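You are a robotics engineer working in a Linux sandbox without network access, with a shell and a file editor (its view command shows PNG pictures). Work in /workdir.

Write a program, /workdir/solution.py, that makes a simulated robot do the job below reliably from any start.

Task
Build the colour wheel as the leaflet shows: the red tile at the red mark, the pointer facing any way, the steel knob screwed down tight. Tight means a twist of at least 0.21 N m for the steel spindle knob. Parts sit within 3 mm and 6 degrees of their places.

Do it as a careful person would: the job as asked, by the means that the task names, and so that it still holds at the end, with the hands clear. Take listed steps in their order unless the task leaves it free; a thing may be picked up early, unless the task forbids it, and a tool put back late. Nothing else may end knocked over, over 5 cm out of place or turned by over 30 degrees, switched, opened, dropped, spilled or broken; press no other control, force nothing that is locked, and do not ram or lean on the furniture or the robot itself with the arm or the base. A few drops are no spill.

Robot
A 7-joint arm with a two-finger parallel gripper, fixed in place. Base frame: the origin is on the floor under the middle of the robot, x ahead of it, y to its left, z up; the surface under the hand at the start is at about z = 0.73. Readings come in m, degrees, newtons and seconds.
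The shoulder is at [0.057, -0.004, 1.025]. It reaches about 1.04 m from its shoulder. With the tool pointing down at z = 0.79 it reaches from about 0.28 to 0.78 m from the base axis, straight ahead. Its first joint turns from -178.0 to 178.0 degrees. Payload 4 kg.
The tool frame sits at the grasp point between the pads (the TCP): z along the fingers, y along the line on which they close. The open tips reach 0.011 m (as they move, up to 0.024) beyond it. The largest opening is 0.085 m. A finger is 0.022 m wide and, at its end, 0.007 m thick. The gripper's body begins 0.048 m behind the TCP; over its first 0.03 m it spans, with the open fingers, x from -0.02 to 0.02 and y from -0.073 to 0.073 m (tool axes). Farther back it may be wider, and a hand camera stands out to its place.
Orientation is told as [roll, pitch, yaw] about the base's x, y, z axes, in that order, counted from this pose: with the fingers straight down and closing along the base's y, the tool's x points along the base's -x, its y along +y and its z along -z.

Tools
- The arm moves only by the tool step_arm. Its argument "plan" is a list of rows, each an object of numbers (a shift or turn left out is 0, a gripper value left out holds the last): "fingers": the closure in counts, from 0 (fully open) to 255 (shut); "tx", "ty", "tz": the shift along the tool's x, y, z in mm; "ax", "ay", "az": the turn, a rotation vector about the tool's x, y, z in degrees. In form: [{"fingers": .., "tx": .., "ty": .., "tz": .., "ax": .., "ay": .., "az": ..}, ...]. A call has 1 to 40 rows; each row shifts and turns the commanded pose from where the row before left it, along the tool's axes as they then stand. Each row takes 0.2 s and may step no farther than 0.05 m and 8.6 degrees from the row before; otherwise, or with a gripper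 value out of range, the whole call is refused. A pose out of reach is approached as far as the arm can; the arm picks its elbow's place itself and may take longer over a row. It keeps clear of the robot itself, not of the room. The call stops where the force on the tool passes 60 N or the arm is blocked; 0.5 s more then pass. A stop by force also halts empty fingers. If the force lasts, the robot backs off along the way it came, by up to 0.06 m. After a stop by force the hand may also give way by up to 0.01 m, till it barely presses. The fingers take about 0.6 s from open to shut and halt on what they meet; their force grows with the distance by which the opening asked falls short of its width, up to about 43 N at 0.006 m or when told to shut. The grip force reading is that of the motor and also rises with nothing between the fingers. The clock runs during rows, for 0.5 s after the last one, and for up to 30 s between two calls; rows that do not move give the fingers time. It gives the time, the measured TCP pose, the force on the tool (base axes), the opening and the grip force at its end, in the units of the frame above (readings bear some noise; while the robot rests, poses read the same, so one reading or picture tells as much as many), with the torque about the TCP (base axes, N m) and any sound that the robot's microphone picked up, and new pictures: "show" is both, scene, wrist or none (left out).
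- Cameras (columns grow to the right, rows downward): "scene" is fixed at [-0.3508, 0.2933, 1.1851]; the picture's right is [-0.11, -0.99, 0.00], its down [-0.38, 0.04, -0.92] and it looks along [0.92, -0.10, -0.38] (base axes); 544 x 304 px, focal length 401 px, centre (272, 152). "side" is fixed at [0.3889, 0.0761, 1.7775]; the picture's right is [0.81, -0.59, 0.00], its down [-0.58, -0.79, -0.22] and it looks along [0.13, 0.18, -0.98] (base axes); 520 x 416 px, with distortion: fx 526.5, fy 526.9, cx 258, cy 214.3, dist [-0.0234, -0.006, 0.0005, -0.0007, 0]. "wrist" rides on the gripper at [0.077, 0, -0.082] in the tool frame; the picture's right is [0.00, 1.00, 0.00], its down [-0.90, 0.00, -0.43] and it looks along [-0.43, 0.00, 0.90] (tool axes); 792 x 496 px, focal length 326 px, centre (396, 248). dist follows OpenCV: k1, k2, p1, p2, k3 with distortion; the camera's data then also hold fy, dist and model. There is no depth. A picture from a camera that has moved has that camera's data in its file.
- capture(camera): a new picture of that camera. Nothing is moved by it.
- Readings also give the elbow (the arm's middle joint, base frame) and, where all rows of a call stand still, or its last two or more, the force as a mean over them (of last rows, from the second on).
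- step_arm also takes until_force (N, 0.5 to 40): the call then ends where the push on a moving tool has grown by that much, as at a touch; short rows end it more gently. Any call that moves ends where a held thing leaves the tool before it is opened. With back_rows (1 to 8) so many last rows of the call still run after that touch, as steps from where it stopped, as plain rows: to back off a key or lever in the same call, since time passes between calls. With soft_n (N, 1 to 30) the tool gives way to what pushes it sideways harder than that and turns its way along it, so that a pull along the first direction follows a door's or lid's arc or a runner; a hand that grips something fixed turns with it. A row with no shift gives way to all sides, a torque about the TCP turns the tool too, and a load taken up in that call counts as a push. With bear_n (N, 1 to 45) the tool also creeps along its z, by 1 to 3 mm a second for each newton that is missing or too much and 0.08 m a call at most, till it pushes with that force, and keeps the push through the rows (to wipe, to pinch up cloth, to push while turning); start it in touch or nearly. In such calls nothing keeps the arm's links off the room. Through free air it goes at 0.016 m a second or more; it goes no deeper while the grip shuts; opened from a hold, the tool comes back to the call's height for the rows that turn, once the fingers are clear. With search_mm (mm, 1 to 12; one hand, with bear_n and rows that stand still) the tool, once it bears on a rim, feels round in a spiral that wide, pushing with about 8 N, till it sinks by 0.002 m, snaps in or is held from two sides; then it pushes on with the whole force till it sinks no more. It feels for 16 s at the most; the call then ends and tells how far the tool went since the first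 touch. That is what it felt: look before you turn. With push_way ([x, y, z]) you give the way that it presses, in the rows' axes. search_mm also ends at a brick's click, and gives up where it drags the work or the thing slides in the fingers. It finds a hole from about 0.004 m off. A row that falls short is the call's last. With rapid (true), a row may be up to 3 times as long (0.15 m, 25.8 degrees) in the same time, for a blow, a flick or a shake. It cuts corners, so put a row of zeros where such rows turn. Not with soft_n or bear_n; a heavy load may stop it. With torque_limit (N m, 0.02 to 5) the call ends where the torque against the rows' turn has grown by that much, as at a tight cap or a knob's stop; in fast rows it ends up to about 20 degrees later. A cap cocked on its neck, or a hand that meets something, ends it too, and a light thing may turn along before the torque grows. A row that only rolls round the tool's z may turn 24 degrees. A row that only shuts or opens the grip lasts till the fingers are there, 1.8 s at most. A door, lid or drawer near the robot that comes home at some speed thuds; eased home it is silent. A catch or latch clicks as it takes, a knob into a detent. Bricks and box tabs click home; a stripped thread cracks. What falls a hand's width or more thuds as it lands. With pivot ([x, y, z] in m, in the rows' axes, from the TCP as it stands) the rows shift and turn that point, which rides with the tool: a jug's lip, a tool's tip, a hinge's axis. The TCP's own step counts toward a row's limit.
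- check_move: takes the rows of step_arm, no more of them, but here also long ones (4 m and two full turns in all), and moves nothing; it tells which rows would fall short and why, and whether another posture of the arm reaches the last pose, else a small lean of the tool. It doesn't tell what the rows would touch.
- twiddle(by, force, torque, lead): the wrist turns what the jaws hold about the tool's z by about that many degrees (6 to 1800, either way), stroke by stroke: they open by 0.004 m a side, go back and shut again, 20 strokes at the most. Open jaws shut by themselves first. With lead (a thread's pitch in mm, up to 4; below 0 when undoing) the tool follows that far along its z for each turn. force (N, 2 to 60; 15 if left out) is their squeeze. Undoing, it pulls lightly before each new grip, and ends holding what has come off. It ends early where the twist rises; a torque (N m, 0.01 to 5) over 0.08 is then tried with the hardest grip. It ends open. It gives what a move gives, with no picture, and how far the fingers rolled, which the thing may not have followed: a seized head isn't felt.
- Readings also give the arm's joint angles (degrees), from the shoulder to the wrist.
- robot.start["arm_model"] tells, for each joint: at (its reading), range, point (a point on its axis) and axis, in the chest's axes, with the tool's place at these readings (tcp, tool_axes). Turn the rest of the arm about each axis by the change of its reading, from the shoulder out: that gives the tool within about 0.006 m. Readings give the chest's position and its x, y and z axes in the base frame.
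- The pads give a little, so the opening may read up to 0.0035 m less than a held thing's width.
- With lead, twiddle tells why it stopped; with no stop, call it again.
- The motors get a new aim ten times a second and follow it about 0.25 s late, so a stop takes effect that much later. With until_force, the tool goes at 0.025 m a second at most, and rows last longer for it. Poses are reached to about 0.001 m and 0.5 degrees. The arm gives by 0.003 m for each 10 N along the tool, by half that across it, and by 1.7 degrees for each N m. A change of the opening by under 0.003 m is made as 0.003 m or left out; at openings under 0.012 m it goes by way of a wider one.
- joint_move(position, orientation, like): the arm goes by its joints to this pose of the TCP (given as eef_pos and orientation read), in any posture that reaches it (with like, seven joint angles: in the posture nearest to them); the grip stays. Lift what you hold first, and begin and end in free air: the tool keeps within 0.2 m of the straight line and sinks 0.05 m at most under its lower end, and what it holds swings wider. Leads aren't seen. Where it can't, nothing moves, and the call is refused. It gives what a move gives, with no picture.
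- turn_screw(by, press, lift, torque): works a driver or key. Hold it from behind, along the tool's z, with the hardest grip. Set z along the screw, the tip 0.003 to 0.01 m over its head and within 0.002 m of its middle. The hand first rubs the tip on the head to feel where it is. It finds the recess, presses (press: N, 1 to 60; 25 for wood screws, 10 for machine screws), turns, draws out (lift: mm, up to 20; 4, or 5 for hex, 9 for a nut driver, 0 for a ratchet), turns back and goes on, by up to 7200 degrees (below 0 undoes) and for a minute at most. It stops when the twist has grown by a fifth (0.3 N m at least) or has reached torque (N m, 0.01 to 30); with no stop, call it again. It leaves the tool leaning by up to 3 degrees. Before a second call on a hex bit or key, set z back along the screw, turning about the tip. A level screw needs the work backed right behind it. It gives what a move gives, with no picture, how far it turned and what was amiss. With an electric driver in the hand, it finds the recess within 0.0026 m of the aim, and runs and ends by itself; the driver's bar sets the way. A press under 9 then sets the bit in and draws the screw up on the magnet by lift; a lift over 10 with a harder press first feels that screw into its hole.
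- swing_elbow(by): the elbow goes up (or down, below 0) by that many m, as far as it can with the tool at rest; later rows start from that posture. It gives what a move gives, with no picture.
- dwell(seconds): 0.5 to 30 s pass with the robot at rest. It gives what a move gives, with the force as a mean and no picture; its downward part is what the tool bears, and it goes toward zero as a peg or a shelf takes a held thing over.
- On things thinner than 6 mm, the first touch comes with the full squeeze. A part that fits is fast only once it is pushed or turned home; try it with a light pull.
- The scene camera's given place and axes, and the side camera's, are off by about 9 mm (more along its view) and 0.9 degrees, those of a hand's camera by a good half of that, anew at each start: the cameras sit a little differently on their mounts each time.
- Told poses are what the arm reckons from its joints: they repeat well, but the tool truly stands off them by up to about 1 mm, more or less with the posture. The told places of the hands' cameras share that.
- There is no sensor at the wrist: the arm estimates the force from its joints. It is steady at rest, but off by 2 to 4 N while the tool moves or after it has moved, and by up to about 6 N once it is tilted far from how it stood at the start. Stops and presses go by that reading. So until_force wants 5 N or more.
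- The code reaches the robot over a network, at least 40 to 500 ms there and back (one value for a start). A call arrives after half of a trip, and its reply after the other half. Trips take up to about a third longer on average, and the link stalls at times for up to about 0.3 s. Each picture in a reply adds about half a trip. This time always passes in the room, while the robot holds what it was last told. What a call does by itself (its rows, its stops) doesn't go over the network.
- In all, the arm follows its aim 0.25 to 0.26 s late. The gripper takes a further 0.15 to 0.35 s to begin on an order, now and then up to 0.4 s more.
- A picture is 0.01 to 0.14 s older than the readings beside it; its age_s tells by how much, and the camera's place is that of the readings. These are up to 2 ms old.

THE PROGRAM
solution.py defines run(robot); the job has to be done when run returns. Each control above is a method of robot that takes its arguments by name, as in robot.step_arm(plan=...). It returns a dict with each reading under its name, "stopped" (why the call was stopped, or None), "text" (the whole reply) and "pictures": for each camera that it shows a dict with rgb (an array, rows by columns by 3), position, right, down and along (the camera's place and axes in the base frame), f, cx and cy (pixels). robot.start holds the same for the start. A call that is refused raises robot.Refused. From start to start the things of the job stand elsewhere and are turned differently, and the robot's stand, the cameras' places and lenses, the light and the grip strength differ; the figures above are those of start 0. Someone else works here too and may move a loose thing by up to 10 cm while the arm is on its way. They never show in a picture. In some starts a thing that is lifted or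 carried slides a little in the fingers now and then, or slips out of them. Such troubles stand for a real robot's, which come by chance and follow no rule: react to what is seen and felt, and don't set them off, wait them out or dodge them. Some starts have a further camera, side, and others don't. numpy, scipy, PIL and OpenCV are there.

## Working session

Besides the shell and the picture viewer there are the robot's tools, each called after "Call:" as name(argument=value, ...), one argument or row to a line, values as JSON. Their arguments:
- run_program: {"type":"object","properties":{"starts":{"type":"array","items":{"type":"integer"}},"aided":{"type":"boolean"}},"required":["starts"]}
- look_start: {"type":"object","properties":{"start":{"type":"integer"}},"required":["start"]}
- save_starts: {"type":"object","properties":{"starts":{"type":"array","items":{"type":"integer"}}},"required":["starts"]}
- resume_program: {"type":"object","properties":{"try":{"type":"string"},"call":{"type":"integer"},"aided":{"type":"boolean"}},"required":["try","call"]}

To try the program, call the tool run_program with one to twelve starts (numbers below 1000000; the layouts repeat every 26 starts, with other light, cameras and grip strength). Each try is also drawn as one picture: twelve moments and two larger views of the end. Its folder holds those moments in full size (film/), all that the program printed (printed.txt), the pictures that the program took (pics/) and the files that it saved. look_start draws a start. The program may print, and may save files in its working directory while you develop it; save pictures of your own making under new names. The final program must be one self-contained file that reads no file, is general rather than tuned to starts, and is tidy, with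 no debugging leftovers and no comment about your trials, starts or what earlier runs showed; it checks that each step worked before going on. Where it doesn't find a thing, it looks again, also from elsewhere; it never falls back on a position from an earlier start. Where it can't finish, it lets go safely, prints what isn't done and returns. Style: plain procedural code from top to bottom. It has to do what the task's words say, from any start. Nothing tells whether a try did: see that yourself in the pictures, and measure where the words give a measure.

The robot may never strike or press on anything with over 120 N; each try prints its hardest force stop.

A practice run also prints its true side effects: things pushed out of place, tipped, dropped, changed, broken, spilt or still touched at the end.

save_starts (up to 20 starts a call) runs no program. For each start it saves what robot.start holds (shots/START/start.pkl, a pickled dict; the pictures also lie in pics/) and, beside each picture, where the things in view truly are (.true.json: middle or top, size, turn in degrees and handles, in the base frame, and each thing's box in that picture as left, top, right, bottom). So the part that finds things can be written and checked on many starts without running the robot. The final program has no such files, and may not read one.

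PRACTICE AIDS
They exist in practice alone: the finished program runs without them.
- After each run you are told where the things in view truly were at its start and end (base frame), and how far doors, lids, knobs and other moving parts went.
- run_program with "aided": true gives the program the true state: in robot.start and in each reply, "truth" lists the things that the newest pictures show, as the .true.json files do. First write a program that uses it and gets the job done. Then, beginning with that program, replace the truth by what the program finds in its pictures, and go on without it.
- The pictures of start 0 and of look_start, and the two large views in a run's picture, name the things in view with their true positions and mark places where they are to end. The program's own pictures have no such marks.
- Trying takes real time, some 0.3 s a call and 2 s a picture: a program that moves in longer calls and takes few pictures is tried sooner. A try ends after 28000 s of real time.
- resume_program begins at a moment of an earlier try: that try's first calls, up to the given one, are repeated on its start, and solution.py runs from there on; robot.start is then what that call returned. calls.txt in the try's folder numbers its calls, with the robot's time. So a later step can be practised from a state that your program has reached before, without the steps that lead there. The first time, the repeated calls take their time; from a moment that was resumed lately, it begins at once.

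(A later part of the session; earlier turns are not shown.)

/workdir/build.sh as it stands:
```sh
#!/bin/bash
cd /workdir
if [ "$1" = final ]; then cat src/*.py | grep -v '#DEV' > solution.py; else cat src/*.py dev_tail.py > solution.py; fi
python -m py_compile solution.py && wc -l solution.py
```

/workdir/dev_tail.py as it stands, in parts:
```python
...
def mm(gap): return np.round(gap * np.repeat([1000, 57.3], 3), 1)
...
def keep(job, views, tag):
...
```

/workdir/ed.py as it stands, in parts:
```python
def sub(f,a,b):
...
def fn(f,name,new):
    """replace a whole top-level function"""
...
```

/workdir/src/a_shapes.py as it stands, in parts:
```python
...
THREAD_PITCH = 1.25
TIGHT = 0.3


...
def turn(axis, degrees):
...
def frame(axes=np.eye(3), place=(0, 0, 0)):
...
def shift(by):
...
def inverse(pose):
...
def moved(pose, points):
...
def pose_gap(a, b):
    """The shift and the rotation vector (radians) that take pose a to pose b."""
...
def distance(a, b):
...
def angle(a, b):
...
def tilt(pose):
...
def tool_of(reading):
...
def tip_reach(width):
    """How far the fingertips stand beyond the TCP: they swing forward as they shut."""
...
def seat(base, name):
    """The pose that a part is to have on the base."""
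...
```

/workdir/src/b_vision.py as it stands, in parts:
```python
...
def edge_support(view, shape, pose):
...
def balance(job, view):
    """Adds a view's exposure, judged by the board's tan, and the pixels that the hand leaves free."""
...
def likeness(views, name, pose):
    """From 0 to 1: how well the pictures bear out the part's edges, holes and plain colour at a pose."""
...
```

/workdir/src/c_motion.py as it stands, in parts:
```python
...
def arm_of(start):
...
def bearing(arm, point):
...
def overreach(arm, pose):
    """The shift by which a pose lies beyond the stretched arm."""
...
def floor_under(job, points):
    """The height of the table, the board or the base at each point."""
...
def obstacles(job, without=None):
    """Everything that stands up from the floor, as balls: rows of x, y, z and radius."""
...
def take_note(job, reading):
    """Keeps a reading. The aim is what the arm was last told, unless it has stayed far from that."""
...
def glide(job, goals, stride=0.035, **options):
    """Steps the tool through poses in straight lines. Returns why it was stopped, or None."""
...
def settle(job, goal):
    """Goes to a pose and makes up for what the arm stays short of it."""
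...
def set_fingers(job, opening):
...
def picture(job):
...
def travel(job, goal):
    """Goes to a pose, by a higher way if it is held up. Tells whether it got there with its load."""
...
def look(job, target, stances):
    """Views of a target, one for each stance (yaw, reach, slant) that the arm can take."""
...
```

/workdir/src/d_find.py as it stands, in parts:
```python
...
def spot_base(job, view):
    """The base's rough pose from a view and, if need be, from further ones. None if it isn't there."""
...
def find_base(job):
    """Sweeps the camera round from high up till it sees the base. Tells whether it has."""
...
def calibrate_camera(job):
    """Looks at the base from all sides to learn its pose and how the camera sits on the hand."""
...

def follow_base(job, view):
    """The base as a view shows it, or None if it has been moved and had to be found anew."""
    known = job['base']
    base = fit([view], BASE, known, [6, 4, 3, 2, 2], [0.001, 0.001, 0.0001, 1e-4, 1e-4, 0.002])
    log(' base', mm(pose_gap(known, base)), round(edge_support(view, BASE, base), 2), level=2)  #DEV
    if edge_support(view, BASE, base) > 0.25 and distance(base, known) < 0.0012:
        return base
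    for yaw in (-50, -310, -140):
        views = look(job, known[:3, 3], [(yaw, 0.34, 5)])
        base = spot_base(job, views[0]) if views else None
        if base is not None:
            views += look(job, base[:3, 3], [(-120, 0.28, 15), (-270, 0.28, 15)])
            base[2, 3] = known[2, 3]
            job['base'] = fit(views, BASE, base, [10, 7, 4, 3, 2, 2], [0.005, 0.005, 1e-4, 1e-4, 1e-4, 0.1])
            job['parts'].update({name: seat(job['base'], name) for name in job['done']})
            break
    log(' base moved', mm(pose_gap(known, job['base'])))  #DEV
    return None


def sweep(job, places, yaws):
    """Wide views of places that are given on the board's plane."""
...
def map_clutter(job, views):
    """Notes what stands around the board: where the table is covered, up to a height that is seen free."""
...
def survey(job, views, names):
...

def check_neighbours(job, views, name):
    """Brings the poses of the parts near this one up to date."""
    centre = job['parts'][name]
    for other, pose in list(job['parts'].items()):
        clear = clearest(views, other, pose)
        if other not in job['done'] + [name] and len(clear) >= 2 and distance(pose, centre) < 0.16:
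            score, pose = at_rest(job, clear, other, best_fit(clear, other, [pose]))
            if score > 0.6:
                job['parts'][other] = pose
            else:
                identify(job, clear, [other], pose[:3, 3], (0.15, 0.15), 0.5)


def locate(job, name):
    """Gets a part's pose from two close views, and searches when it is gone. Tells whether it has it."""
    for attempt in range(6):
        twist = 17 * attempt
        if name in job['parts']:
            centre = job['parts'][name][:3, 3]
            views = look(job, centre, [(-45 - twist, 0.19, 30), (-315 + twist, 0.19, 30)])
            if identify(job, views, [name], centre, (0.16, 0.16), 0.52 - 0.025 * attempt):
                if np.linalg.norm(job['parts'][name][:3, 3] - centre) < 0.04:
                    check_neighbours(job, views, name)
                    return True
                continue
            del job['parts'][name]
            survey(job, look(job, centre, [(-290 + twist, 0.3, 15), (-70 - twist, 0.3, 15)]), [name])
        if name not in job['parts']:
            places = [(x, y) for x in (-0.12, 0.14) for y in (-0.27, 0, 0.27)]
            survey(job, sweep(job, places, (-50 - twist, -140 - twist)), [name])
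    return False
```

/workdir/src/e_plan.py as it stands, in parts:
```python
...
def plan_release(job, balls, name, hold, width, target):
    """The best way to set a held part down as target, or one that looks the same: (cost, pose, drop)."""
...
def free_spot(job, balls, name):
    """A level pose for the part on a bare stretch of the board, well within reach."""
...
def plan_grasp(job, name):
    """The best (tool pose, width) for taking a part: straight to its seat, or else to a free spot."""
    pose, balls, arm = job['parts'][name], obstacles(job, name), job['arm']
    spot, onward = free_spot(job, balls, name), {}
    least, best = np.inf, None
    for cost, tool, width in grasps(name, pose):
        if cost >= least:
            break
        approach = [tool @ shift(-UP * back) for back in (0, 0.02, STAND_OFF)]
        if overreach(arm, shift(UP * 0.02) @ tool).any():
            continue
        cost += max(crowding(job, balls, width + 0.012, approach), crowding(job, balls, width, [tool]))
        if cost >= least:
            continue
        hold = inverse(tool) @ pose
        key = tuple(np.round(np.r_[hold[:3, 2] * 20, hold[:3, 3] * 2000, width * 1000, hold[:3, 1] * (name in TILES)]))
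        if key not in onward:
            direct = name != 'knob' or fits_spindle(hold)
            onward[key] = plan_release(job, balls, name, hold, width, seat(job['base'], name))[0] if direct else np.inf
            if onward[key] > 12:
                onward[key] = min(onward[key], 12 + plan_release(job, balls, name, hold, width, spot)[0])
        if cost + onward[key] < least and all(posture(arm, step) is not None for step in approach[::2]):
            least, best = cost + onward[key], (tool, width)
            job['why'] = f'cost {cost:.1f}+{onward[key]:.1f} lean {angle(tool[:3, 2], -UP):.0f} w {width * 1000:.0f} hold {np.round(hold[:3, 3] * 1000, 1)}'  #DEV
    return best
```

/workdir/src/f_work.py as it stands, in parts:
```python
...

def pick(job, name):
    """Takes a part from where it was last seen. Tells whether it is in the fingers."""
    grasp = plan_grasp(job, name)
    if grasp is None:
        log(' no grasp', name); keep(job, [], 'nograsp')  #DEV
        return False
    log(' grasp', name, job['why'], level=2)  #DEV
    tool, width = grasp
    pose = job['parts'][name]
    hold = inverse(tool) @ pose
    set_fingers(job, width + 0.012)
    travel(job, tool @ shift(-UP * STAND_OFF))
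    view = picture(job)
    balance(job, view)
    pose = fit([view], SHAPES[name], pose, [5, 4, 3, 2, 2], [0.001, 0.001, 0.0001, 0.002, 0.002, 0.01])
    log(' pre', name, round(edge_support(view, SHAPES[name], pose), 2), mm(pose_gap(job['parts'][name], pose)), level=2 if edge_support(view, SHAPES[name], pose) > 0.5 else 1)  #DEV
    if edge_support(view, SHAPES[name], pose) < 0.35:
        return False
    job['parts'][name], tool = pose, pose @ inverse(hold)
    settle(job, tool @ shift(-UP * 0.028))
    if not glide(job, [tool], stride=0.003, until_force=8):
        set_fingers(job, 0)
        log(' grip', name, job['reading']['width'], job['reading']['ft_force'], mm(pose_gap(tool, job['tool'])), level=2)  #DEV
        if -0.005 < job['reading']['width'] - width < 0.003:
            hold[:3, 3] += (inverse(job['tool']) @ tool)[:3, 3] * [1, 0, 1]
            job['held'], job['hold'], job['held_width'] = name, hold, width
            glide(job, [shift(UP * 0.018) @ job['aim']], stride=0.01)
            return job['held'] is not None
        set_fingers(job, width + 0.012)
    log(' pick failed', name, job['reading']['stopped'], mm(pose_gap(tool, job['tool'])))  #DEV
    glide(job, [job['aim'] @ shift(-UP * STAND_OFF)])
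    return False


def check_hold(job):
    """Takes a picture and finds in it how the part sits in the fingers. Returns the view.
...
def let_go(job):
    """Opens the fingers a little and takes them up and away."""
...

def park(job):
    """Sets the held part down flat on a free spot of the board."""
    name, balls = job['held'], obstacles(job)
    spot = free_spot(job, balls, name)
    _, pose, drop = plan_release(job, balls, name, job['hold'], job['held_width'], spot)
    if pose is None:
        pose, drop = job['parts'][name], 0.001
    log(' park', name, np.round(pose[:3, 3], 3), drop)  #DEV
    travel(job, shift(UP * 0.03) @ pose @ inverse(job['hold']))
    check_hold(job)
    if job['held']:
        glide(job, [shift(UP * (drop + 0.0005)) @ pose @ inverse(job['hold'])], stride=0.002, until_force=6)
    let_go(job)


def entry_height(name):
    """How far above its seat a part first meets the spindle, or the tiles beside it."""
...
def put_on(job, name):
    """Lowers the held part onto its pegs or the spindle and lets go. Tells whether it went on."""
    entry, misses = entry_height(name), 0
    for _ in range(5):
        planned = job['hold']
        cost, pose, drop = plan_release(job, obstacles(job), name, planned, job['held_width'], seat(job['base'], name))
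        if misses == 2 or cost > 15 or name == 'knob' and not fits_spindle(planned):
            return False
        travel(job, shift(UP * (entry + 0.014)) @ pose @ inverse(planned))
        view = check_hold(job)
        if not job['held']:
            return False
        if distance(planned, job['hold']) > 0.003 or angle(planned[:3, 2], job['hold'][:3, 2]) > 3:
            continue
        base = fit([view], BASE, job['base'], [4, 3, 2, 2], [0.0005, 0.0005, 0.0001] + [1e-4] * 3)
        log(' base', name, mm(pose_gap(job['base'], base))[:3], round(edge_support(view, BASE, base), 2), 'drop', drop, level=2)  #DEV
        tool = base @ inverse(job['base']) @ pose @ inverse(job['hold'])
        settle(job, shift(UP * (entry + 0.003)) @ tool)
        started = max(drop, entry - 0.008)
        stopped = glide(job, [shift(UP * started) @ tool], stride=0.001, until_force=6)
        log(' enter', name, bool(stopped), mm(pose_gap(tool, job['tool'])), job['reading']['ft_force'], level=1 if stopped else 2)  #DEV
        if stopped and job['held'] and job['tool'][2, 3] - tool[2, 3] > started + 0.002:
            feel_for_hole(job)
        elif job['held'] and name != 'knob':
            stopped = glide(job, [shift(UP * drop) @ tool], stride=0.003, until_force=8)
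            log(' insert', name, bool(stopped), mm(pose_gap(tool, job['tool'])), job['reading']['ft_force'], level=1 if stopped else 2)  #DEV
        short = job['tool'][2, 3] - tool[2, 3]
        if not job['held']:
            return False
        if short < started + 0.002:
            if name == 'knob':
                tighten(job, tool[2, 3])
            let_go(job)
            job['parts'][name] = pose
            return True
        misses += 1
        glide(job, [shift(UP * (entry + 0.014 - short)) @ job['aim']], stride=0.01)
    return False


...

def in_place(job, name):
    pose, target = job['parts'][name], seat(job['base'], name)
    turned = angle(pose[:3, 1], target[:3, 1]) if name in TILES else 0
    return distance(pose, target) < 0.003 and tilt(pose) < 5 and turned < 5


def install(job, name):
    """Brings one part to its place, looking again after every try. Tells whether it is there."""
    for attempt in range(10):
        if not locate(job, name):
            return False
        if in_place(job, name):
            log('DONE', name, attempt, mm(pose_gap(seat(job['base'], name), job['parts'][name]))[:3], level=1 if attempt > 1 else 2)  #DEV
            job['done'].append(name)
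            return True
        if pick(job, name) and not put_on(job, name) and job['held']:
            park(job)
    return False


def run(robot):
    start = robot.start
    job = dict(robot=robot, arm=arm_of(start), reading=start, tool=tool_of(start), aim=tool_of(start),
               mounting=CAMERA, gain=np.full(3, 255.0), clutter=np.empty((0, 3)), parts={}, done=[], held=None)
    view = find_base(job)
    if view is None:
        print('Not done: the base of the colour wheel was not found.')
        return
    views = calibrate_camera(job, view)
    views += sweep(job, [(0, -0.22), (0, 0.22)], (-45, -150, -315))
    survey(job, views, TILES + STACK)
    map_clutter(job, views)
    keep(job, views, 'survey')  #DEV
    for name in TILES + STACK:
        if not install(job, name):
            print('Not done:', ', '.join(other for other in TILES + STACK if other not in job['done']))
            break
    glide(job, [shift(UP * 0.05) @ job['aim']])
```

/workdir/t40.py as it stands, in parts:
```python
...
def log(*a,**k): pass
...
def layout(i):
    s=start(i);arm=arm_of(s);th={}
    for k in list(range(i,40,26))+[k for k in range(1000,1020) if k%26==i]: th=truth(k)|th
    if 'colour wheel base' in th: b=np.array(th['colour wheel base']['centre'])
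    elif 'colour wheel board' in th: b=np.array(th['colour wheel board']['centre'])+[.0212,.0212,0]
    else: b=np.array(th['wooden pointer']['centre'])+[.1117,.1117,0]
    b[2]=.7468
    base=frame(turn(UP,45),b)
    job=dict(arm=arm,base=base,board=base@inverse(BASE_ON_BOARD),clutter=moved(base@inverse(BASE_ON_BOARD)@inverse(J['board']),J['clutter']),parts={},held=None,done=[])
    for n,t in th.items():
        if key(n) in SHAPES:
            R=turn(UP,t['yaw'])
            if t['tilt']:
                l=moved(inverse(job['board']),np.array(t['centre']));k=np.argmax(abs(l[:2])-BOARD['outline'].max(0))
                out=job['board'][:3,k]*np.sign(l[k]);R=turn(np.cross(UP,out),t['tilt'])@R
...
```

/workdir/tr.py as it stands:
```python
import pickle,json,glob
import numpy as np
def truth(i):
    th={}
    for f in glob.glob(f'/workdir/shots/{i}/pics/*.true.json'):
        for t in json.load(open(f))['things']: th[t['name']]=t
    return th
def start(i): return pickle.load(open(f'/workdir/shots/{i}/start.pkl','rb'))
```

```bash
cd /workdir; python - <<'E'
from ed import *
fn('d','follow_base','''
def base_shows(job, views):
    """Whether the views bear out the base where it is known to stand."""
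    fitted = [fit([view], BASE, job['base'], [4, 3, 2, 2], [0.001] * 3 + [0.002] * 3) for view in views]
    log(' base', [(round(edge_support(view, BASE, base), 2), round(1000 * distance(base, job['base']), 1)) for view, base in zip(views, fitted)], level=2)  #DEV
    return any(edge_support(view, BASE, base) > 0.5 and distance(base, job['base']) < 0.0015
               for view, base in zip(views, fitted))


def follow_base(job, views):
    """Makes sure that the base hasn't been moved, and finds it anew if it has."""
    known = job['base']
    if base_shows(job, views):
        return
    views = look(job, known[:3, 3], [(-50, 0.32, 8), (-180, 0.32, 8), (-310, 0.32, 8)])
    if base_shows(job, views):
        return
    for view in views:
        base = spot_base(job, view)
        if base is not None:
            base[2, 3] = known[2, 3]
            job['base'] = fit(views, BASE, base, [10, 7, 4, 3, 2, 2], [0.005, 0.005, 1e-4, 1e-4, 1e-4, 0.1])
            job['parts'].update({name: seat(job['base'], name) for name in job['done']})
            log(' base moved', mm(pose_gap(known, job['base'])))  #DEV
            return
''')
sub('d','''"""Gets a part's pose from two close views, and searches when it is gone. Tells whether it has it."""''','''"""Gets a part's pose from two close views, and searches when it is gone. Returns the views, or None."""''')
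sub('d','''                    check_neighbours(job, views, name)
                    return True''','''                    check_neighbours(job, views, name)
                    return views''')
sub('d','''(-50 - twist, -140 - twist)), [name])
    return False''','''(-50 - twist, -140 - twist)), [name])
    return None''')
sub('e','''        if overreach(arm, shift(UP * 0.02) @ tool).any():
            continue
''','''        if overreach(arm, shift(UP * 0.02) @ tool).any():
            continue
        cost += 4 * sum(distance(tool, other) < 0.008 and abs(tool[:3, 1] @ other[:3, 1]) > 0.93
                        for other in job['failed'])
''')
fn('f','pick','''
def pick(job, name):
    """Takes a part from where it was last seen. Tells whether it is in the fingers."""
    grasp = plan_grasp(job, name)
    if grasp is None:
        log(' no grasp', name); keep(job, [], 'nograsp')  #DEV
        return False
    log(' grasp', name, job['why'], level=2)  #DEV
    (tool, width), pose = grasp, job['parts'][name]
    hold = inverse(tool) @ pose
    job['failed'].append(tool)
    set_fingers(job, width + 0.012)
    if not travel(job, tool @ shift(-UP * STAND_OFF)):
        log(' no way to', name)  #DEV
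        return False
    view = picture(job)
    pose = fit([view], SHAPES[name], pose, [5, 4, 3, 2, 2], [0.001, 0.001, 0.0003, 0.002, 0.002, 0.01])
    log(' pre', name, round(edge_support(view, SHAPES[name], pose), 2), mm(pose_gap(job['parts'][name], pose)), level=2 if edge_support(view, SHAPES[name], pose) > 0.5 else 1)  #DEV
    if edge_support(view, SHAPES[name], pose) < 0.35:
        return False
    job['parts'][name], tool = pose, pose @ inverse(hold)
    settle(job, tool @ shift(-UP * 0.028))
    if not glide(job, [tool], stride=0.003, until_force=8):
        set_fingers(job, 0)
        log(' grip', name, job['reading']['width'], job['reading']['finger_force'], job['reading']['ft_force'], mm(pose_gap(tool, job['tool'])), level=2)  #DEV
        if -0.005 < job['reading']['width'] - width < 0.003:
            hold[:3, 3] += (inverse(job['tool']) @ tool)[:3, 3] * [1, 0, 1]
            job.update(held=name, hold=hold, held_width=width, failed=[])
            glide(job, [shift(UP * 0.018) @ job['aim']], stride=0.01)
            return job['held'] is not None
        set_fingers(job, width + 0.012)
    log(' pick failed', name, job['reading']['stopped'], mm(pose_gap(tool, job['tool'])))  #DEV
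    glide(job, [job['aim'] @ shift(-UP * STAND_OFF)])
    return False
''')
sub('f','''    view = picture(job)
    balance(job, view)
    if job['held']:''','''    view = picture(job)
    if job['held']:''')
fn('f','park','''
def park(job):
    """Sets the held part down flat on a free spot of the board, or else where it came from."""
    name, balls = job['held'], obstacles(job)
    _, pose, drop = plan_release(job, balls, name, job['hold'], job['held_width'], free_spot(job, balls, name))
    if pose is None:
        pose = job['parts'][name]
    log(' park', name, np.round(pose[:3, 3], 3), drop)  #DEV
    travel(job, shift(UP * 0.03) @ pose @ inverse(job['hold']))
    check_hold(job)
    if job['held']:
        corners = moved(job['tool'] @ job['hold'], SHAPES[name]['corners'])
        gap = (corners[:, 2] - floor_under(job, corners)).min()
        glide(job, [shift(UP * (drop + 0.0005 - gap)) @ job['aim']], stride=0.002, until_force=6)
    let_go(job)
''')
sub('f','''        travel(job, shift(UP * (entry + 0.014)) @ pose @ inverse(planned))
        view = check_hold(job)
        if not job['held']:
            return False
''','''        if not travel(job, shift(UP * (entry + 0.014)) @ pose @ inverse(planned)):
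            return False
        view = check_hold(job)
        if not job['held']:
            return False
''')
sub('f','''[4, 3, 2, 2], [0.0005, 0.0005, 0.0001] + [1e-4] * 3)''','''[5, 4, 3, 2, 2], [0.0005] * 3 + [1e-4] * 3)''')
sub('f','''                tighten(job, tool[2, 3])
            let_go(job)''','''                tighten(job, tool)
            let_go(job)''')
fn('f','tighten','''
def tighten(job, seated):
    """Turns the knob down its thread till it bears the twist. Seated is the tool's pose by then.

    Fingers that slip before the full twist is felt get a last try with the least that will do.
    """
    job['held'] = None
    for by, torque in [(900, FULL_TWIST)] * 4 + [(60, LEAST_TWIST)]:
        reading = job['robot'].twiddle(by=by, force=15, torque=torque, lead=THREAD_PITCH)
        log('twiddle', reading['stopped'], reading['fingers rolled'], mm(pose_gap(seated, tool_of(reading))), reading['wrist_torque'])  #DEV
        job['aim'] = tool_of(reading)
        if take_note(job, reading):
            job['tight'] = 'twist' in reading['stopped']
            return
        glide(job, [frame(turn(UP, reading['orientation'][2]) @ FINGERS_DOWN, seated[:3, 3] + UP * 0.002)], stride=0.002)


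def tighten_again(job):
    """Puts the fingers round the knob where it sits on the spindle, and turns it on."""
    middle = seat(job['base'], 'knob')[:3, 3]
    seated = frame(turn(UP, bearing(job['arm'], middle) - 180) @ FINGERS_DOWN, middle + UP * (tip_reach(0.029) + 0.001))
    around = shift(UP * (job['parts']['knob'][2, 3] - middle[2])) @ seated
    set_fingers(job, 0.041)
    if travel(job, shift(UP * 0.03) @ around):
        settle(job, shift(UP * 0.02) @ around)
        if not glide(job, [around], stride=0.003, until_force=8):
            tighten(job, seated)
        let_go(job)
''')
fn('f','in_place','''
def on_spindle(job, name):
    local = inverse(job['base']) @ job['parts'][name]
    return np.linalg.norm(local[:2, 3]) < 0.003 and local[2, 3] < BASE['height'] / 2 + SPINDLE_LENGTH + 0.004


def in_place(job, name):
    pose, target = job['parts'][name], seat(job['base'], name)
    turned = angle(pose[:3, 1], target[:3, 1]) if name in TILES else 0
    return distance(pose, target) < 0.0025 and tilt(pose) < 5 and turned < 5 and (name != 'knob' or job['tight'])
''')
fn('f','install','''
def install(job, name):
    """Brings one part to its place, looking again after every try. Tells whether it is there."""
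    carried = False
    for attempt in range(12):
        views = locate(job, name)
        if views is None:
            return False
        if carried:
            follow_base(job, views)
        if in_place(job, name):
            log('DONE', name, attempt, mm(pose_gap(seat(job['base'], name), job['parts'][name]))[:3], level=1 if attempt > 1 else 2)  #DEV
            job['done'].append(name)
            return True
        if name == 'knob' and on_spindle(job, name):
            tighten_again(job)
            continue
        carried = pick(job, name)
        if carried and not put_on(job, name) and job['held']:
            park(job)
    return False


def check_tiles(job):
    """Looks over the wheel, and takes tiles that don't show on their seats off the list of what is done."""
    views = look(job, job['base'][:3, 3], [(-70, 0.28, 10), (-290, 0.28, 10)])
    for name in TILES:
        pose = fit(views, TILE, seat(job['base'], name), [4, 3, 2], [0.001] * 3 + [0.01] * 3)
        log(' check', name, round(likeness(views, name, pose), 2), level=1 if likeness(views, name, pose) < 0.45 else 2)  #DEV
        if name in job['done'] and likeness(views, name, pose) < 0.25:
            job['done'].remove(name)


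def build(job):
    """Does the steps in the leaflet's order, up to the first that fails."""
    views = calibrate_camera(job) + sweep(job, [(0, -0.22), (0, 0.22)], (-45, -150, -315))
    survey(job, views, TILES + STACK)
    map_clutter(job, views)
    keep(job, views, 'survey')  #DEV
    for stage in (TILES, TILES + STACK, TILES):
        if not all(name in job['done'] or install(job, name) for name in stage):
            return
        if stage is not TILES or 'knob' not in job['done']:
            check_tiles(job)
''')
fn('f','run','''
def run(robot):
    start, nowhere = robot.start, shift([10, 0, TABLE_HEIGHT + BOARD['height'] / 2])
    job = dict(robot=robot, arm=arm_of(start), reading=start, tool=tool_of(start), aim=tool_of(start),
               mounting=CAMERA, gain=np.full(3, 255.0), board=nowhere, base=nowhere, clutter=np.empty((0, 3)),
               parts={}, done=[], failed=[], held=None, tight=False)
    if not find_base(job):
        print('Not done: the base of the colour wheel was not found.')
        return
    try:
        build(job)
    except robot.Refused as refusal:
        print('The robot refused a move:', refusal)
        if job['held']:
            park(job)
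    glide(job, [shift(UP * 0.04) @ job['aim']])
    left = [name for name in TILES + STACK if name not in job['done']]
    print('Not done: ' + ', '.join(left) + '.' if left else 'The colour wheel is built and the knob is tight.')
''')
sub('f','''    for stage in (TILES, TILES + STACK, TILES):
        if not all(name in job['done'] or install(job, name) for name in stage):
            return
        if stage is not TILES or 'knob' not in job['done']:
            check_tiles(job)
''','''    for stage in (TILES, TILES + STACK):
        if not install_all(job, stage):
            return
        check_tiles(job)
    install_all(job, TILES)
''')
sub('f','''def check_tiles(job):''','''def install_all(job, names):
    return all(name in job['done'] or install(job, name) for name in names)


def check_tiles(job):''')
sub('a','TIGHT = 0.3\n','FULL_TWIST, LEAST_TWIST = 0.3, 0.24\n')
E
sed -i "s/held=None,done=\[\]/held=None,done=[],failed=[]/" t40.py; ./build.sh; grep -n "grasp knob" runs/008_start9/dev.log; grep -n -B1 -A8 "enter knob" runs/008_start4/dev.log | cut -c1-200
```

```text
1414 solution.py
290:2 [411]  grasp knob cost 0.3+0.2 lean 0 w 29 hold [-0.   0.  23.5]
312-2 [450]   settle [-0.4  0.1  0.4  0.3 -0.3 -0.2]
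313:2 [452]  enter knob False [-0.2  0.   9.5  0.1  0.4  0.3] [0.3, -1.2, 0.2]
314-1 [453] twiddle None 890.0 [ 0.1 -0.3  5.8] [0.3, -0.5, 39.8] [-0.13, -0.03, -0.05]
315-1 [455] twiddle None 900.0 [ 0.1 -0.3 -0.5] [0.7, 0.0, 39.6] [0.04, 0.2, -0.01]
316-1 [457]    text twiddle stopped: the twist at the wrist rose to the torque asked for
317-1 [457] twiddle the twist at the wrist rose to the torque asked for 512.0 [ 0.  -0.1  1.9] [0.5, 0.4, 111.0] [0.0, -0.1, -0.01]
318-2 [459]   travel level 0.884 joints [ 17.  49. -28.  59.  33.  71. 114.] want [ 28.  46.   0.  60.  11.  65. 127.]
319-2 [463]   travel level 0.926 joints [  28.   47.   20.   61.  -27.   68. -117.] want [  19.   46.    0.   60.  -11.   65. -126.]
320-2 [464]  locate knob 0.75 err [-0.1  0.1 -0. ] tilt 0/0
321-2 [464] DONE knob 1 [-0.2 -0.1 -0.1]
```

```bash
cd /workdir; python - <<'E'
from ed import *
sub('f',"tip_reach(0.029) + 0.001","tip_reach(0.029) - 0.0005")
E
./build.sh; python -m pyflakes solution.py 2>/dev/null | head
```

```text
1414 solution.py
```

Call:
run_program(
  starts=[0,8,19,23],
  aided=true,
)

```text
start 0: the program ran to its end; ended at 1686 s after 496 calls; force stops 0; side effects: none; picture: runs/013_start0/film.png
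truly, at the start (base frame, m): red wheel tile middle [0.45, 0.549, 0.747], turned -149.0 degrees; orange wheel tile middle [0.718, 0.237, 0.747], turned -138.0 degrees; yellow wheel tile middle [0.349, 0.344, 0.747], turned -16.0 degrees; green wheel tile middle [0.657, 0.002, 0.747], turned 64.0 degrees; teal wheel tile middle [0.778, 0.177, 0.747], turned 42.0 degrees; blue wheel tile middle [0.223, 0.393, 0.744], turned -70.0 degrees; purple wheel tile middle [0.728, 0.067, 0.747], turned -83.0 degrees; pink wheel tile middle [0.491, 0.463, 0.747], turned -138.0 degrees; black tone disc middle [0.329, 0.445, 0.745], turned 133.0 degrees; grey tone disc middle [0.631, 0.129, 0.745], turned -44.0 degrees; white tone disc middle [0.354, 0.252, 0.745], turned 134.0 degrees; brass spacer middle [0.505, 0.028, 0.738], turned -45.0 degrees; wooden pointer middle [0.44, 0.185, 0.75], turned -45.0 degrees; steel spindle knob middle [0.538, 0.081, 0.747], turned -48.0 degrees; colour wheel board middle [0.53, 0.276, 0.738], turned -45.0 degrees; colour wheel base middle [0.552, 0.297, 0.786], turned -45.0 degrees
truly, at the end (base frame, m): red wheel tile middle [0.599, 0.345, 0.763], turned -45.0 degrees; orange wheel tile middle [0.62, 0.297, 0.763], turned -90.0 degrees; yellow wheel tile middle [0.6, 0.249, 0.763], turned -135.0 degrees; green wheel tile middle [0.552, 0.229, 0.763], turned 180.0 degrees; teal wheel tile middle [0.504, 0.249, 0.763], turned 135.0 degrees; blue wheel tile middle [0.483, 0.297, 0.763], turned 90.0 degrees; purple wheel tile middle [0.504, 0.345, 0.763], turned 45.0 degrees; pink wheel tile middle [0.552, 0.365, 0.763], turned -1.0 degrees; black tone disc middle [0.551, 0.297, 0.761], turned 143.0 degrees; grey tone disc middle [0.551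, 0.297, 0.773], turned -18.0 degrees; white tone disc middle [0.552, 0.297, 0.785], turned 70.0 degrees; brass spacer middle [0.551, 0.297, 0.799], turned 0.0 degrees; wooden pointer middle [0.552, 0.297, 0.811], turned -46.0 degrees; steel spindle knob middle [0.551, 0.297, 0.824], turned -140.0 degrees; colour wheel base middle [0.551, 0.297, 0.786], turned -45.0 degrees; colour wheel board middle [0.53, 0.276, 0.738], turned -45.0 degrees
The colour wheel is built and the knob is tight.

start 8: the program ran to its end; ended at 2022 s after 586 calls; force stops 0; side effects: none; picture: runs/013_start8/film.png
truly, at the start (base frame, m): red wheel tile middle [0.417, 0.511, 0.747], turned -76.0 degrees; orange wheel tile middle [0.742, 0.261, 0.747], turned 162.0 degrees; yellow wheel tile middle [0.417, 0.389, 0.747], turned 47.0 degrees; green wheel tile middle [0.612, -0.036, 0.747], turned 171.0 degrees; teal wheel tile middle [0.85, 0.175, 0.745], turned -175.0 degrees; blue wheel tile middle [0.257, 0.405, 0.747], turned 36.0 degrees; purple wheel tile middle [0.728, 0.081, 0.747], turned -64.0 degrees; pink wheel tile middle [0.491, 0.463, 0.747], turned -138.0 degrees; black tone disc middle [0.357, 0.449, 0.745], turned -45.0 degrees; grey tone disc middle [0.412, 0.144, 0.743], turned 35.0 degrees; white tone disc middle [0.379, 0.325, 0.745], turned 19.0 degrees; brass spacer middle [0.679, 0.145, 0.747], turned -116.0 degrees; wooden pointer middle [0.44, 0.185, 0.75], turned -45.0 degrees; steel spindle knob middle [0.499, 0.052, 0.74], turned 171.0 degrees; colour wheel base middle [0.551, 0.297, 0.786], turned -45.0 degrees; colour wheel board middle [0.53, 0.276, 0.738], turned -45.0 degrees
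truly, at the end (base frame, m): red wheel tile middle [0.6, 0.346, 0.763], turned -45.0 degrees; orange wheel tile middle [0.62, 0.298, 0.763], turned -90.0 degrees; yellow wheel tile middle [0.599, 0.249, 0.763], turned -135.0 degrees; green wheel tile middle [0.552, 0.23, 0.763], turned 180.0 degrees; teal wheel tile middle [0.504, 0.249, 0.763], turned 136.0 degrees; blue wheel tile middle [0.484, 0.297, 0.763], turned 91.0 degrees; purple wheel tile middle [0.504, 0.346, 0.763], turned 45.0 degrees; pink wheel tile middle [0.551, 0.366, 0.763], turned 0.0 degrees; black tone disc middle [0.551, 0.298, 0.761], turned -39.0 degrees; grey tone disc middle [0.551, 0.297, 0.773], turned -60.0 degrees; white tone disc middle [0.551, 0.297, 0.785], turned -102.0 degrees; brass spacer middle [0.551, 0.298, 0.799], turned -101.0 degrees; wooden pointer middle [0.552, 0.298, 0.811], turned 75.0 degrees; steel spindle knob middle [0.551, 0.297, 0.824], turned 35.0 degrees; colour wheel leaflet middle [0.693, 0.543, 0.863], turned -46.0 degrees; folded yellow t-shirt middle [0.372, 0.733, 0.761], turned -44.0 degrees
Not done: knob.

start 19: the program ran to its end; ended at 2243 s after 674 calls; force stops 0; side effects: none; picture: runs/013_start19/film.png
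truly, at the start (base frame, m): red wheel tile middle [0.406, 0.577, 0.745], turned 171.0 degrees; orange wheel tile middle [0.826, 0.318, 0.747], turned 54.0 degrees; yellow wheel tile middle [0.488, 0.46, 0.747], turned 47.0 degrees; green wheel tile middle [0.679, 0.139, 0.747], turned 10.0 degrees; teal wheel tile middle [0.884, 0.242, 0.747], turned 158.0 degrees; blue wheel tile middle [0.353, 0.446, 0.747], turned -133.0 degrees; purple wheel tile middle [0.774, 0.174, 0.747], turned 49.0 degrees; pink wheel tile middle [0.562, 0.557, 0.747], turned -152.0 degrees; black tone disc middle [0.39, 0.365, 0.745], turned -151.0 degrees; grey tone disc middle [0.735, 0.256, 0.745], turned 144.0 degrees; white tone disc middle [0.305, 0.388, 0.741], turned -173.0 degrees; brass spacer middle [0.726, 0.039, 0.738], turned -135.0 degrees; wooden pointer middle [0.51, 0.256, 0.75], turned -45.0 degrees; steel spindle knob middle [0.612, 0.18, 0.747], turned -112.0 degrees
truly, at the end (base frame, m): red wheel tile middle [0.67, 0.416, 0.763], turned -45.0 degrees; orange wheel tile middle [0.69, 0.368, 0.763], turned -90.0 degrees; yellow wheel tile middle [0.671, 0.32, 0.763], turned -135.0 degrees; green wheel tile middle [0.622, 0.3, 0.763], turned -180.0 degrees; teal wheel tile middle [0.574, 0.319, 0.763], turned 135.0 degrees; blue wheel tile middle [0.554, 0.368, 0.763], turned 90.0 degrees; purple wheel tile middle [0.574, 0.416, 0.763], turned 45.0 degrees; pink wheel tile middle [0.622, 0.436, 0.763], turned 0.0 degrees; black tone disc middle [0.622, 0.368, 0.761], turned -29.0 degrees; grey tone disc middle [0.622, 0.368, 0.773], turned -43.0 degrees; white tone disc middle [0.622, 0.367, 0.785], turned -9.0 degrees; brass spacer middle [0.622, 0.368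, 0.799], turned -141.0 degrees; wooden pointer middle [0.622, 0.368, 0.811], turned -75.0 degrees; steel spindle knob middle [0.622, 0.367, 0.823], turned 120.0 degrees; folded yellow t-shirt middle [0.442, 0.804, 0.761], turned -44.0 degrees; folded yellow t-shirt middle [0.448, 0.797, 0.74], turned -46.0 degrees
The red part has slipped out of the fingers.
The knob part has slipped out of the fingers.
Not done: knob.

start 23: the program ran to its end; ended at 2785 s after 793 calls; force stops 0; side effects: none; picture: runs/013_start23/film.png
truly, at the start (base frame, m): red wheel tile middle [0.454, 0.569, 0.747], turned 164.0 degrees; orange wheel tile middle [0.718, 0.237, 0.747], turned -138.0 degrees; yellow wheel tile middle [0.401, 0.363, 0.747], turned 138.0 degrees; green wheel tile middle [0.701, 0.022, 0.745], turned -53.0 degrees; teal wheel tile middle [0.817, 0.149, 0.747], turned 171.0 degrees; blue wheel tile middle [0.278, 0.399, 0.747], turned 46.0 degrees; purple wheel tile middle [0.719, 0.108, 0.747], turned -63.0 degrees; pink wheel tile middle [0.491, 0.463, 0.747], turned -138.0 degrees; black tone disc middle [0.346, 0.495, 0.745], turned -18.0 degrees; grey tone disc middle [0.643, 0.163, 0.745], turned -45.0 degrees; white tone disc middle [0.571, 0.12, 0.745], turned 21.0 degrees; brass spacer middle [0.835, 0.241, 0.738], turned 137.0 degrees; wooden pointer middle [0.44, 0.185, 0.75], turned -45.0 degrees; steel spindle knob middle [0.507, 0.047, 0.742], turned -79.0 degrees
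truly, at the end (base frame, m): red wheel tile middle [0.6, 0.346, 0.763], turned -45.0 degrees; orange wheel tile middle [0.619, 0.297, 0.763], turned -90.0 degrees; yellow wheel tile middle [0.599, 0.249, 0.763], turned -135.0 degrees; green wheel tile middle [0.551, 0.229, 0.763], turned 180.0 degrees; teal wheel tile middle [0.504, 0.249, 0.763], turned 135.0 degrees; blue wheel tile middle [0.484, 0.297, 0.763], turned 90.0 degrees; purple wheel tile middle [0.504, 0.345, 0.763], turned 45.0 degrees; pink wheel tile middle [0.552, 0.365, 0.763], turned 0.0 degrees; black tone disc middle [0.552, 0.298, 0.761], turned -22.0 degrees; grey tone disc middle [0.551, 0.297, 0.773], turned 134.0 degrees; white tone disc middle [0.552, 0.298, 0.785], turned 136.0 degrees; brass spacer middle [0.551, 0.297, 0.799], turned 79.0 degrees; wooden pointer middle [0.552, 0.297, 0.811], turned 75.0 degrees; steel spindle knob middle [0.551, 0.297, 0.824], turned -111.0 degrees; colour wheel base middle [0.551, 0.297, 0.786], turned -45.0 degrees; colour wheel board middle [0.53, 0.276, 0.738], turned -45.0 degrees
The colour wheel is built and the knob is tight.
```

```bash
cd /workdir; cat lg.sh; ./lg.sh 013 200 60
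```

```text
#!/bin/bash
for d in runs/$1*; do echo "== $d"; grep -v '^2' $d/dev.log | cut -c3-${2:-200} | awk '{k=$0; sub(/^\[[0-9]+\] */,"",k); if(k!=p) print; p=k}' | head -${3:-45}; done
== runs/013_start0
[164]  pick failed teal None [ 0.2  0.2  0.3  0.4  0.3 -0.1]
[172]  unseen [('teal', np.float64(0.04))]
[204] DONE teal 2 [ 0.1 -0.1 -0. ]
[222]  hold blue 0.65 [ 0.2  0.2  0.  -0.  -0.   0. ] 0.85 [-0.2  0.2  0.5  0.  -0.6 -0. ] true ([-0.6, 1.1, 0.9], 0)
[419]  hold spacer 0.58 [ 0.1  0.  -0.   0.   0.   0. ] 0.82 [  0.   -0.    0.1   0.  -12.6   0. ] true ([-0.0, 0.4, -0.2], 1)
[425]  insert spacer True [ 0.1 -0.3 31.1 -0.3 -0.6 -0.4] [-0.8, 0.5, 0.4]
[480] twiddle None 900.0 [  0.   -1.    6.2  -1.1  -0.6 179.7] [-0.33, -0.19, 0.06]
[482] twiddle None 820.0 [ 0.1 -0.7 -0.2 -1.2 -0.1 79.5] [-0.21, -0.34, 0.16]
[484]    text twiddle stopped: the twist at the wrist rose to the torque asked for
[484] twiddle the twist at the wrist rose to the torque asked for 630.0 [   0.4   -1.6    2.    -0.5    1.1 -140.6] [-0.36, -0.3, 0.02]
[495]  check purple 0.44
[496] cpu 76 pictures 118
== runs/013_start19
[47]    text step_arm stopped in row 9: the held thing left the tool; the commanded pose is now the measured one
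[80] DONE red 2 [ 0.4 -0.2 -0.1]
[95]  park orange [0.675 0.219 0.747] 0
[130] DONE orange 2 [-0.5  0.3 -0. ]
[166]  unseen [('knob', np.float64(0.46))]
[292]  park pink [0.484 0.495 0.747] 0
[326] DONE pink 2 [-0.  -0.2 -0. ]
[404]  hold white 0.73 [ 0.4 -0.1  0.  -0.  -0.   0. ] 0.82 [-0.6  0.   1.9  0.   1.4  0. ] true ([-0.3, -0.3, 1.1], 2)
[491]    text step_arm stopped in row 5: the held thing left the tool; the commanded pose is now the measured one
[503]  seen knob 0.54 err [-0.  -0.8 -5.7] tilt 1/180 []
[518]    text twiddle stopped: the grip shut on nothing
[518] twiddle the grip shut on nothing 60.0 [ -0.7   0.7   8.3  -1.    1.9 120.4] [0.19, 0.04, 0.16]
[525]  unseen [('knob', np.float64(0.42))]
[529]  seen knob 0.33 err [ 32.  -13.5 -76.5] tilt 47/180 []
[533]  unseen [('knob', np.float64(0.28))]
[537]  unseen [('knob', 0)]
[561]  unseen [('knob', np.float64(0.25))]
[585]  unseen [('knob', np.float64(0.26))]
[609]  seen knob 0.36 err [-25.4 -18.7 -61.8] tilt 27/180 []
[613]  unseen [('knob', np.float64(0.28))]
[617]  unseen [('knob', np.float64(0.3))]
[641]  seen knob 0.34 err [-31.2 -13.2 -69.5] tilt 33/180 []
[645]  unseen [('knob', np.float64(0.29))]
[649]  unseen [('knob', np.float64(0.26))]
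[673]  seen knob 0.31 err [-31.   11.  -60.6] tilt 34/180 []
[674] cpu 123 pictures 193
== runs/013_start23
[35]  seen white 0.52 err [-0.3 -0.1 -0.1] tilt 0/0 []
[52]  hold red 0.79 [-0.   0.2 -0.   0.   0.  -0.1] 0.88 [ 0.3  0.1 -0.8 -0.  -0.1 -0. ] true ([0.1, 0.5, 0.2], 0)
[65]  unseen [('red', np.float64(0.5))]
[73]  unseen [('red', np.float64(0.49))]
[110]  unseen [('orange', np.float64(0.51))]
[118]  seen orange 0.51 err [-0.1 -0.4 -0.4] tilt 0/0 []
[124]  unseen [('yellow', np.float64(0.34))]
[132]  unseen [('yellow', np.float64(0.47))]
[164]  unseen [('yellow', np.float64(0.19))]
[172]  unseen [('yellow', np.float64(0.38))]
[180]  unseen [('yellow', np.float64(0.46))]
[218]  unseen [('green', np.float64(0.51))]
[226]  unseen [('green', np.float64(0.47))]
[234]  unseen [('green', np.float64(0.45))]
[248]  unseen [('teal', np.float64(0.5))]
[256]  unseen [('teal', np.float64(0.43))]
[264]  unseen [('teal', np.float64(0.37))]
[293]  unseen [('teal', np.float64(0.38))]
[301]  unseen [('teal', np.float64(0.34))]
[309]  unseen [('teal', np.float64(0.45))]
[317]  seen teal 0.48 err [-0.7 -0.3 -0.4] tilt 0/0 []
[323]  unseen [('blue', np.float64(0.37))]
[332]  seen blue 0.5 err [ 0.5 -0.5 -0.1] tilt 0/0 []
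[354]  unseen [('blue', np.float64(0.38))]
[362]  unseen [('blue', np.float64(0.48))]
[376]  unseen [('purple', np.float64(0.52))]
[385]  unseen [('purple', np.float64(0.47))]
[393]  seen purple 0.51 err [-0.1  0.3 -0.2] tilt 0/0 []
[393]  seen white 0.54 err [-0.3  0.4 -0.1] tilt 0/0 []
[444]  unseen [('pink', np.float64(0.37))]
[453]  seen pink 0.52 err [-0.6 -0.3 -0.4] tilt 0/0 []
[494]  unseen [('grey', np.float64(0.42))]
[502]  unseen [('grey', np.float64(0.48))]
[510]  unseen [('grey', np.float64(0.43))]
[526]  seen grey 0.5 err [ 0.4 -0.2 -0.2] tilt 0/0 []
[551]  unseen [('grey', np.float64(0.42))]
[555]  unseen [('grey', 0)]
[583]  unseen [('grey', np.float64(0.37))]
[587]  unseen [('grey', np.float64(0.28))]
[615]  unseen [('grey', np.float64(0.37))]
[619]  unseen [('grey', np.float64(0.45))]
[647]  seen grey 0.49 err [-0.2  0.3 -0.6] tilt 0/0 []
[677]  unseen [('white', np.float64(0.47))]
[685]  unseen [('white', np.float64(0.37))]
[709]  hold spacer 0.72 [-0.4  0.1  0.   0.   0.  -0. ] 0.87 [  5.8   0.1   1.    0.  -18.2   0. ] true ([0.2, 0.0, 0.1], 178)
[711]  hold spacer 0.81 [ 0.7 -0.1  0.   0.  -0.   0. ] 0.92 [-5.6 -0.1  1.2  0.   4.6 -0. ] true ([-5.9, 0.0, 0.9], 163)
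[713]  hold spacer 0.8 [-0.1 -0.  -0.   0.   0.  -0. ] 0.9 [ 0.1 -0.  -0.1  0.   0.5 -0. ] true ([0.2, 0.0, -0.1], 167)
[777] twiddle None 790.0 [ -0.4   0.7   7.8  -0.   -0.6 -69.4] [-0.15, 0.05, -0.04]
[779] twiddle None 900.0 [ -0.2   0.7  -0.7   0.3  -0.7 -69.6] [0.01, 0.07, 0.03]
[781]    text twiddle stopped: the twist at the wrist rose to the torque asked for
[781] twiddle the twist at the wrist rose to the torque asked for 552.0 [ 0.1  0.5  1.5  0.1  0.2 94.5] [0.1, 0.32, 0.17]
[793] cpu 157 pictures 271
== runs/013_start8
[306]  seen grey 0.53 err [ 0.2 -0.4 -1.1] tilt 21/20 []
[317]  hold grey 0.49 [ 1.   0.3  0.  -0.  -0.  -0. ] 0.58 [-0.1  0.2  1.2 -0.  -0.6 -0. ] true ([0.3, 0.2, 2.0], 2)
[415]  insert pointer True [0.1 0.2 5.9 0.4 0.2 0.3] [0.0, 0.2, 0.3]
[443]    text twiddle stopped: the grip shut on nothing
[443] twiddle the grip shut on nothing 213.0 [-0.4  0.7 14.3  0.6 -0.3  5.7] [0.16, 0.2, -0.05]
[457] twiddle None 900.0 [ -0.2   0.4   4.5  -0.7   0.9 179.5] [0.06, 0.44, -0.03]
[459] twiddle None 730.0 [ -0.    0.6   0.4  -1.    0.  169.2] [0.07, -0.03, -0.09]
[461]    text twiddle stopped: the twist at the wrist rose to the torque asked for
[461] twiddle the twist at the wrist rose to the torque asked for 373.0 [ -0.4   0.3   0.7   0.2   0.3 -26. ] [0.17, -0.01, -0.02]
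[468]  unseen [('knob', np.float64(0.39))]
[472]  seen knob 0.47 err [198.6  87.8 -57.2] tilt 31/0 []
[476]  unseen [('knob', np.float64(0.29))]
[480]  seen knob 0.31 err [194.8  87.2 -56.6] tilt 20/0 []
[485]  unseen [('knob', np.float64(0.28))]
[489]  unseen [('knob', np.float64(0.25))]
[513]  unseen [('knob', np.float64(0.22))]
[537]  unseen [('knob', np.float64(0.19))]
[561]  unseen [('knob', np.float64(0.25))]
[585]  unseen [('knob', np.float64(0.27))]
[586] cpu 86 pictures 166
```

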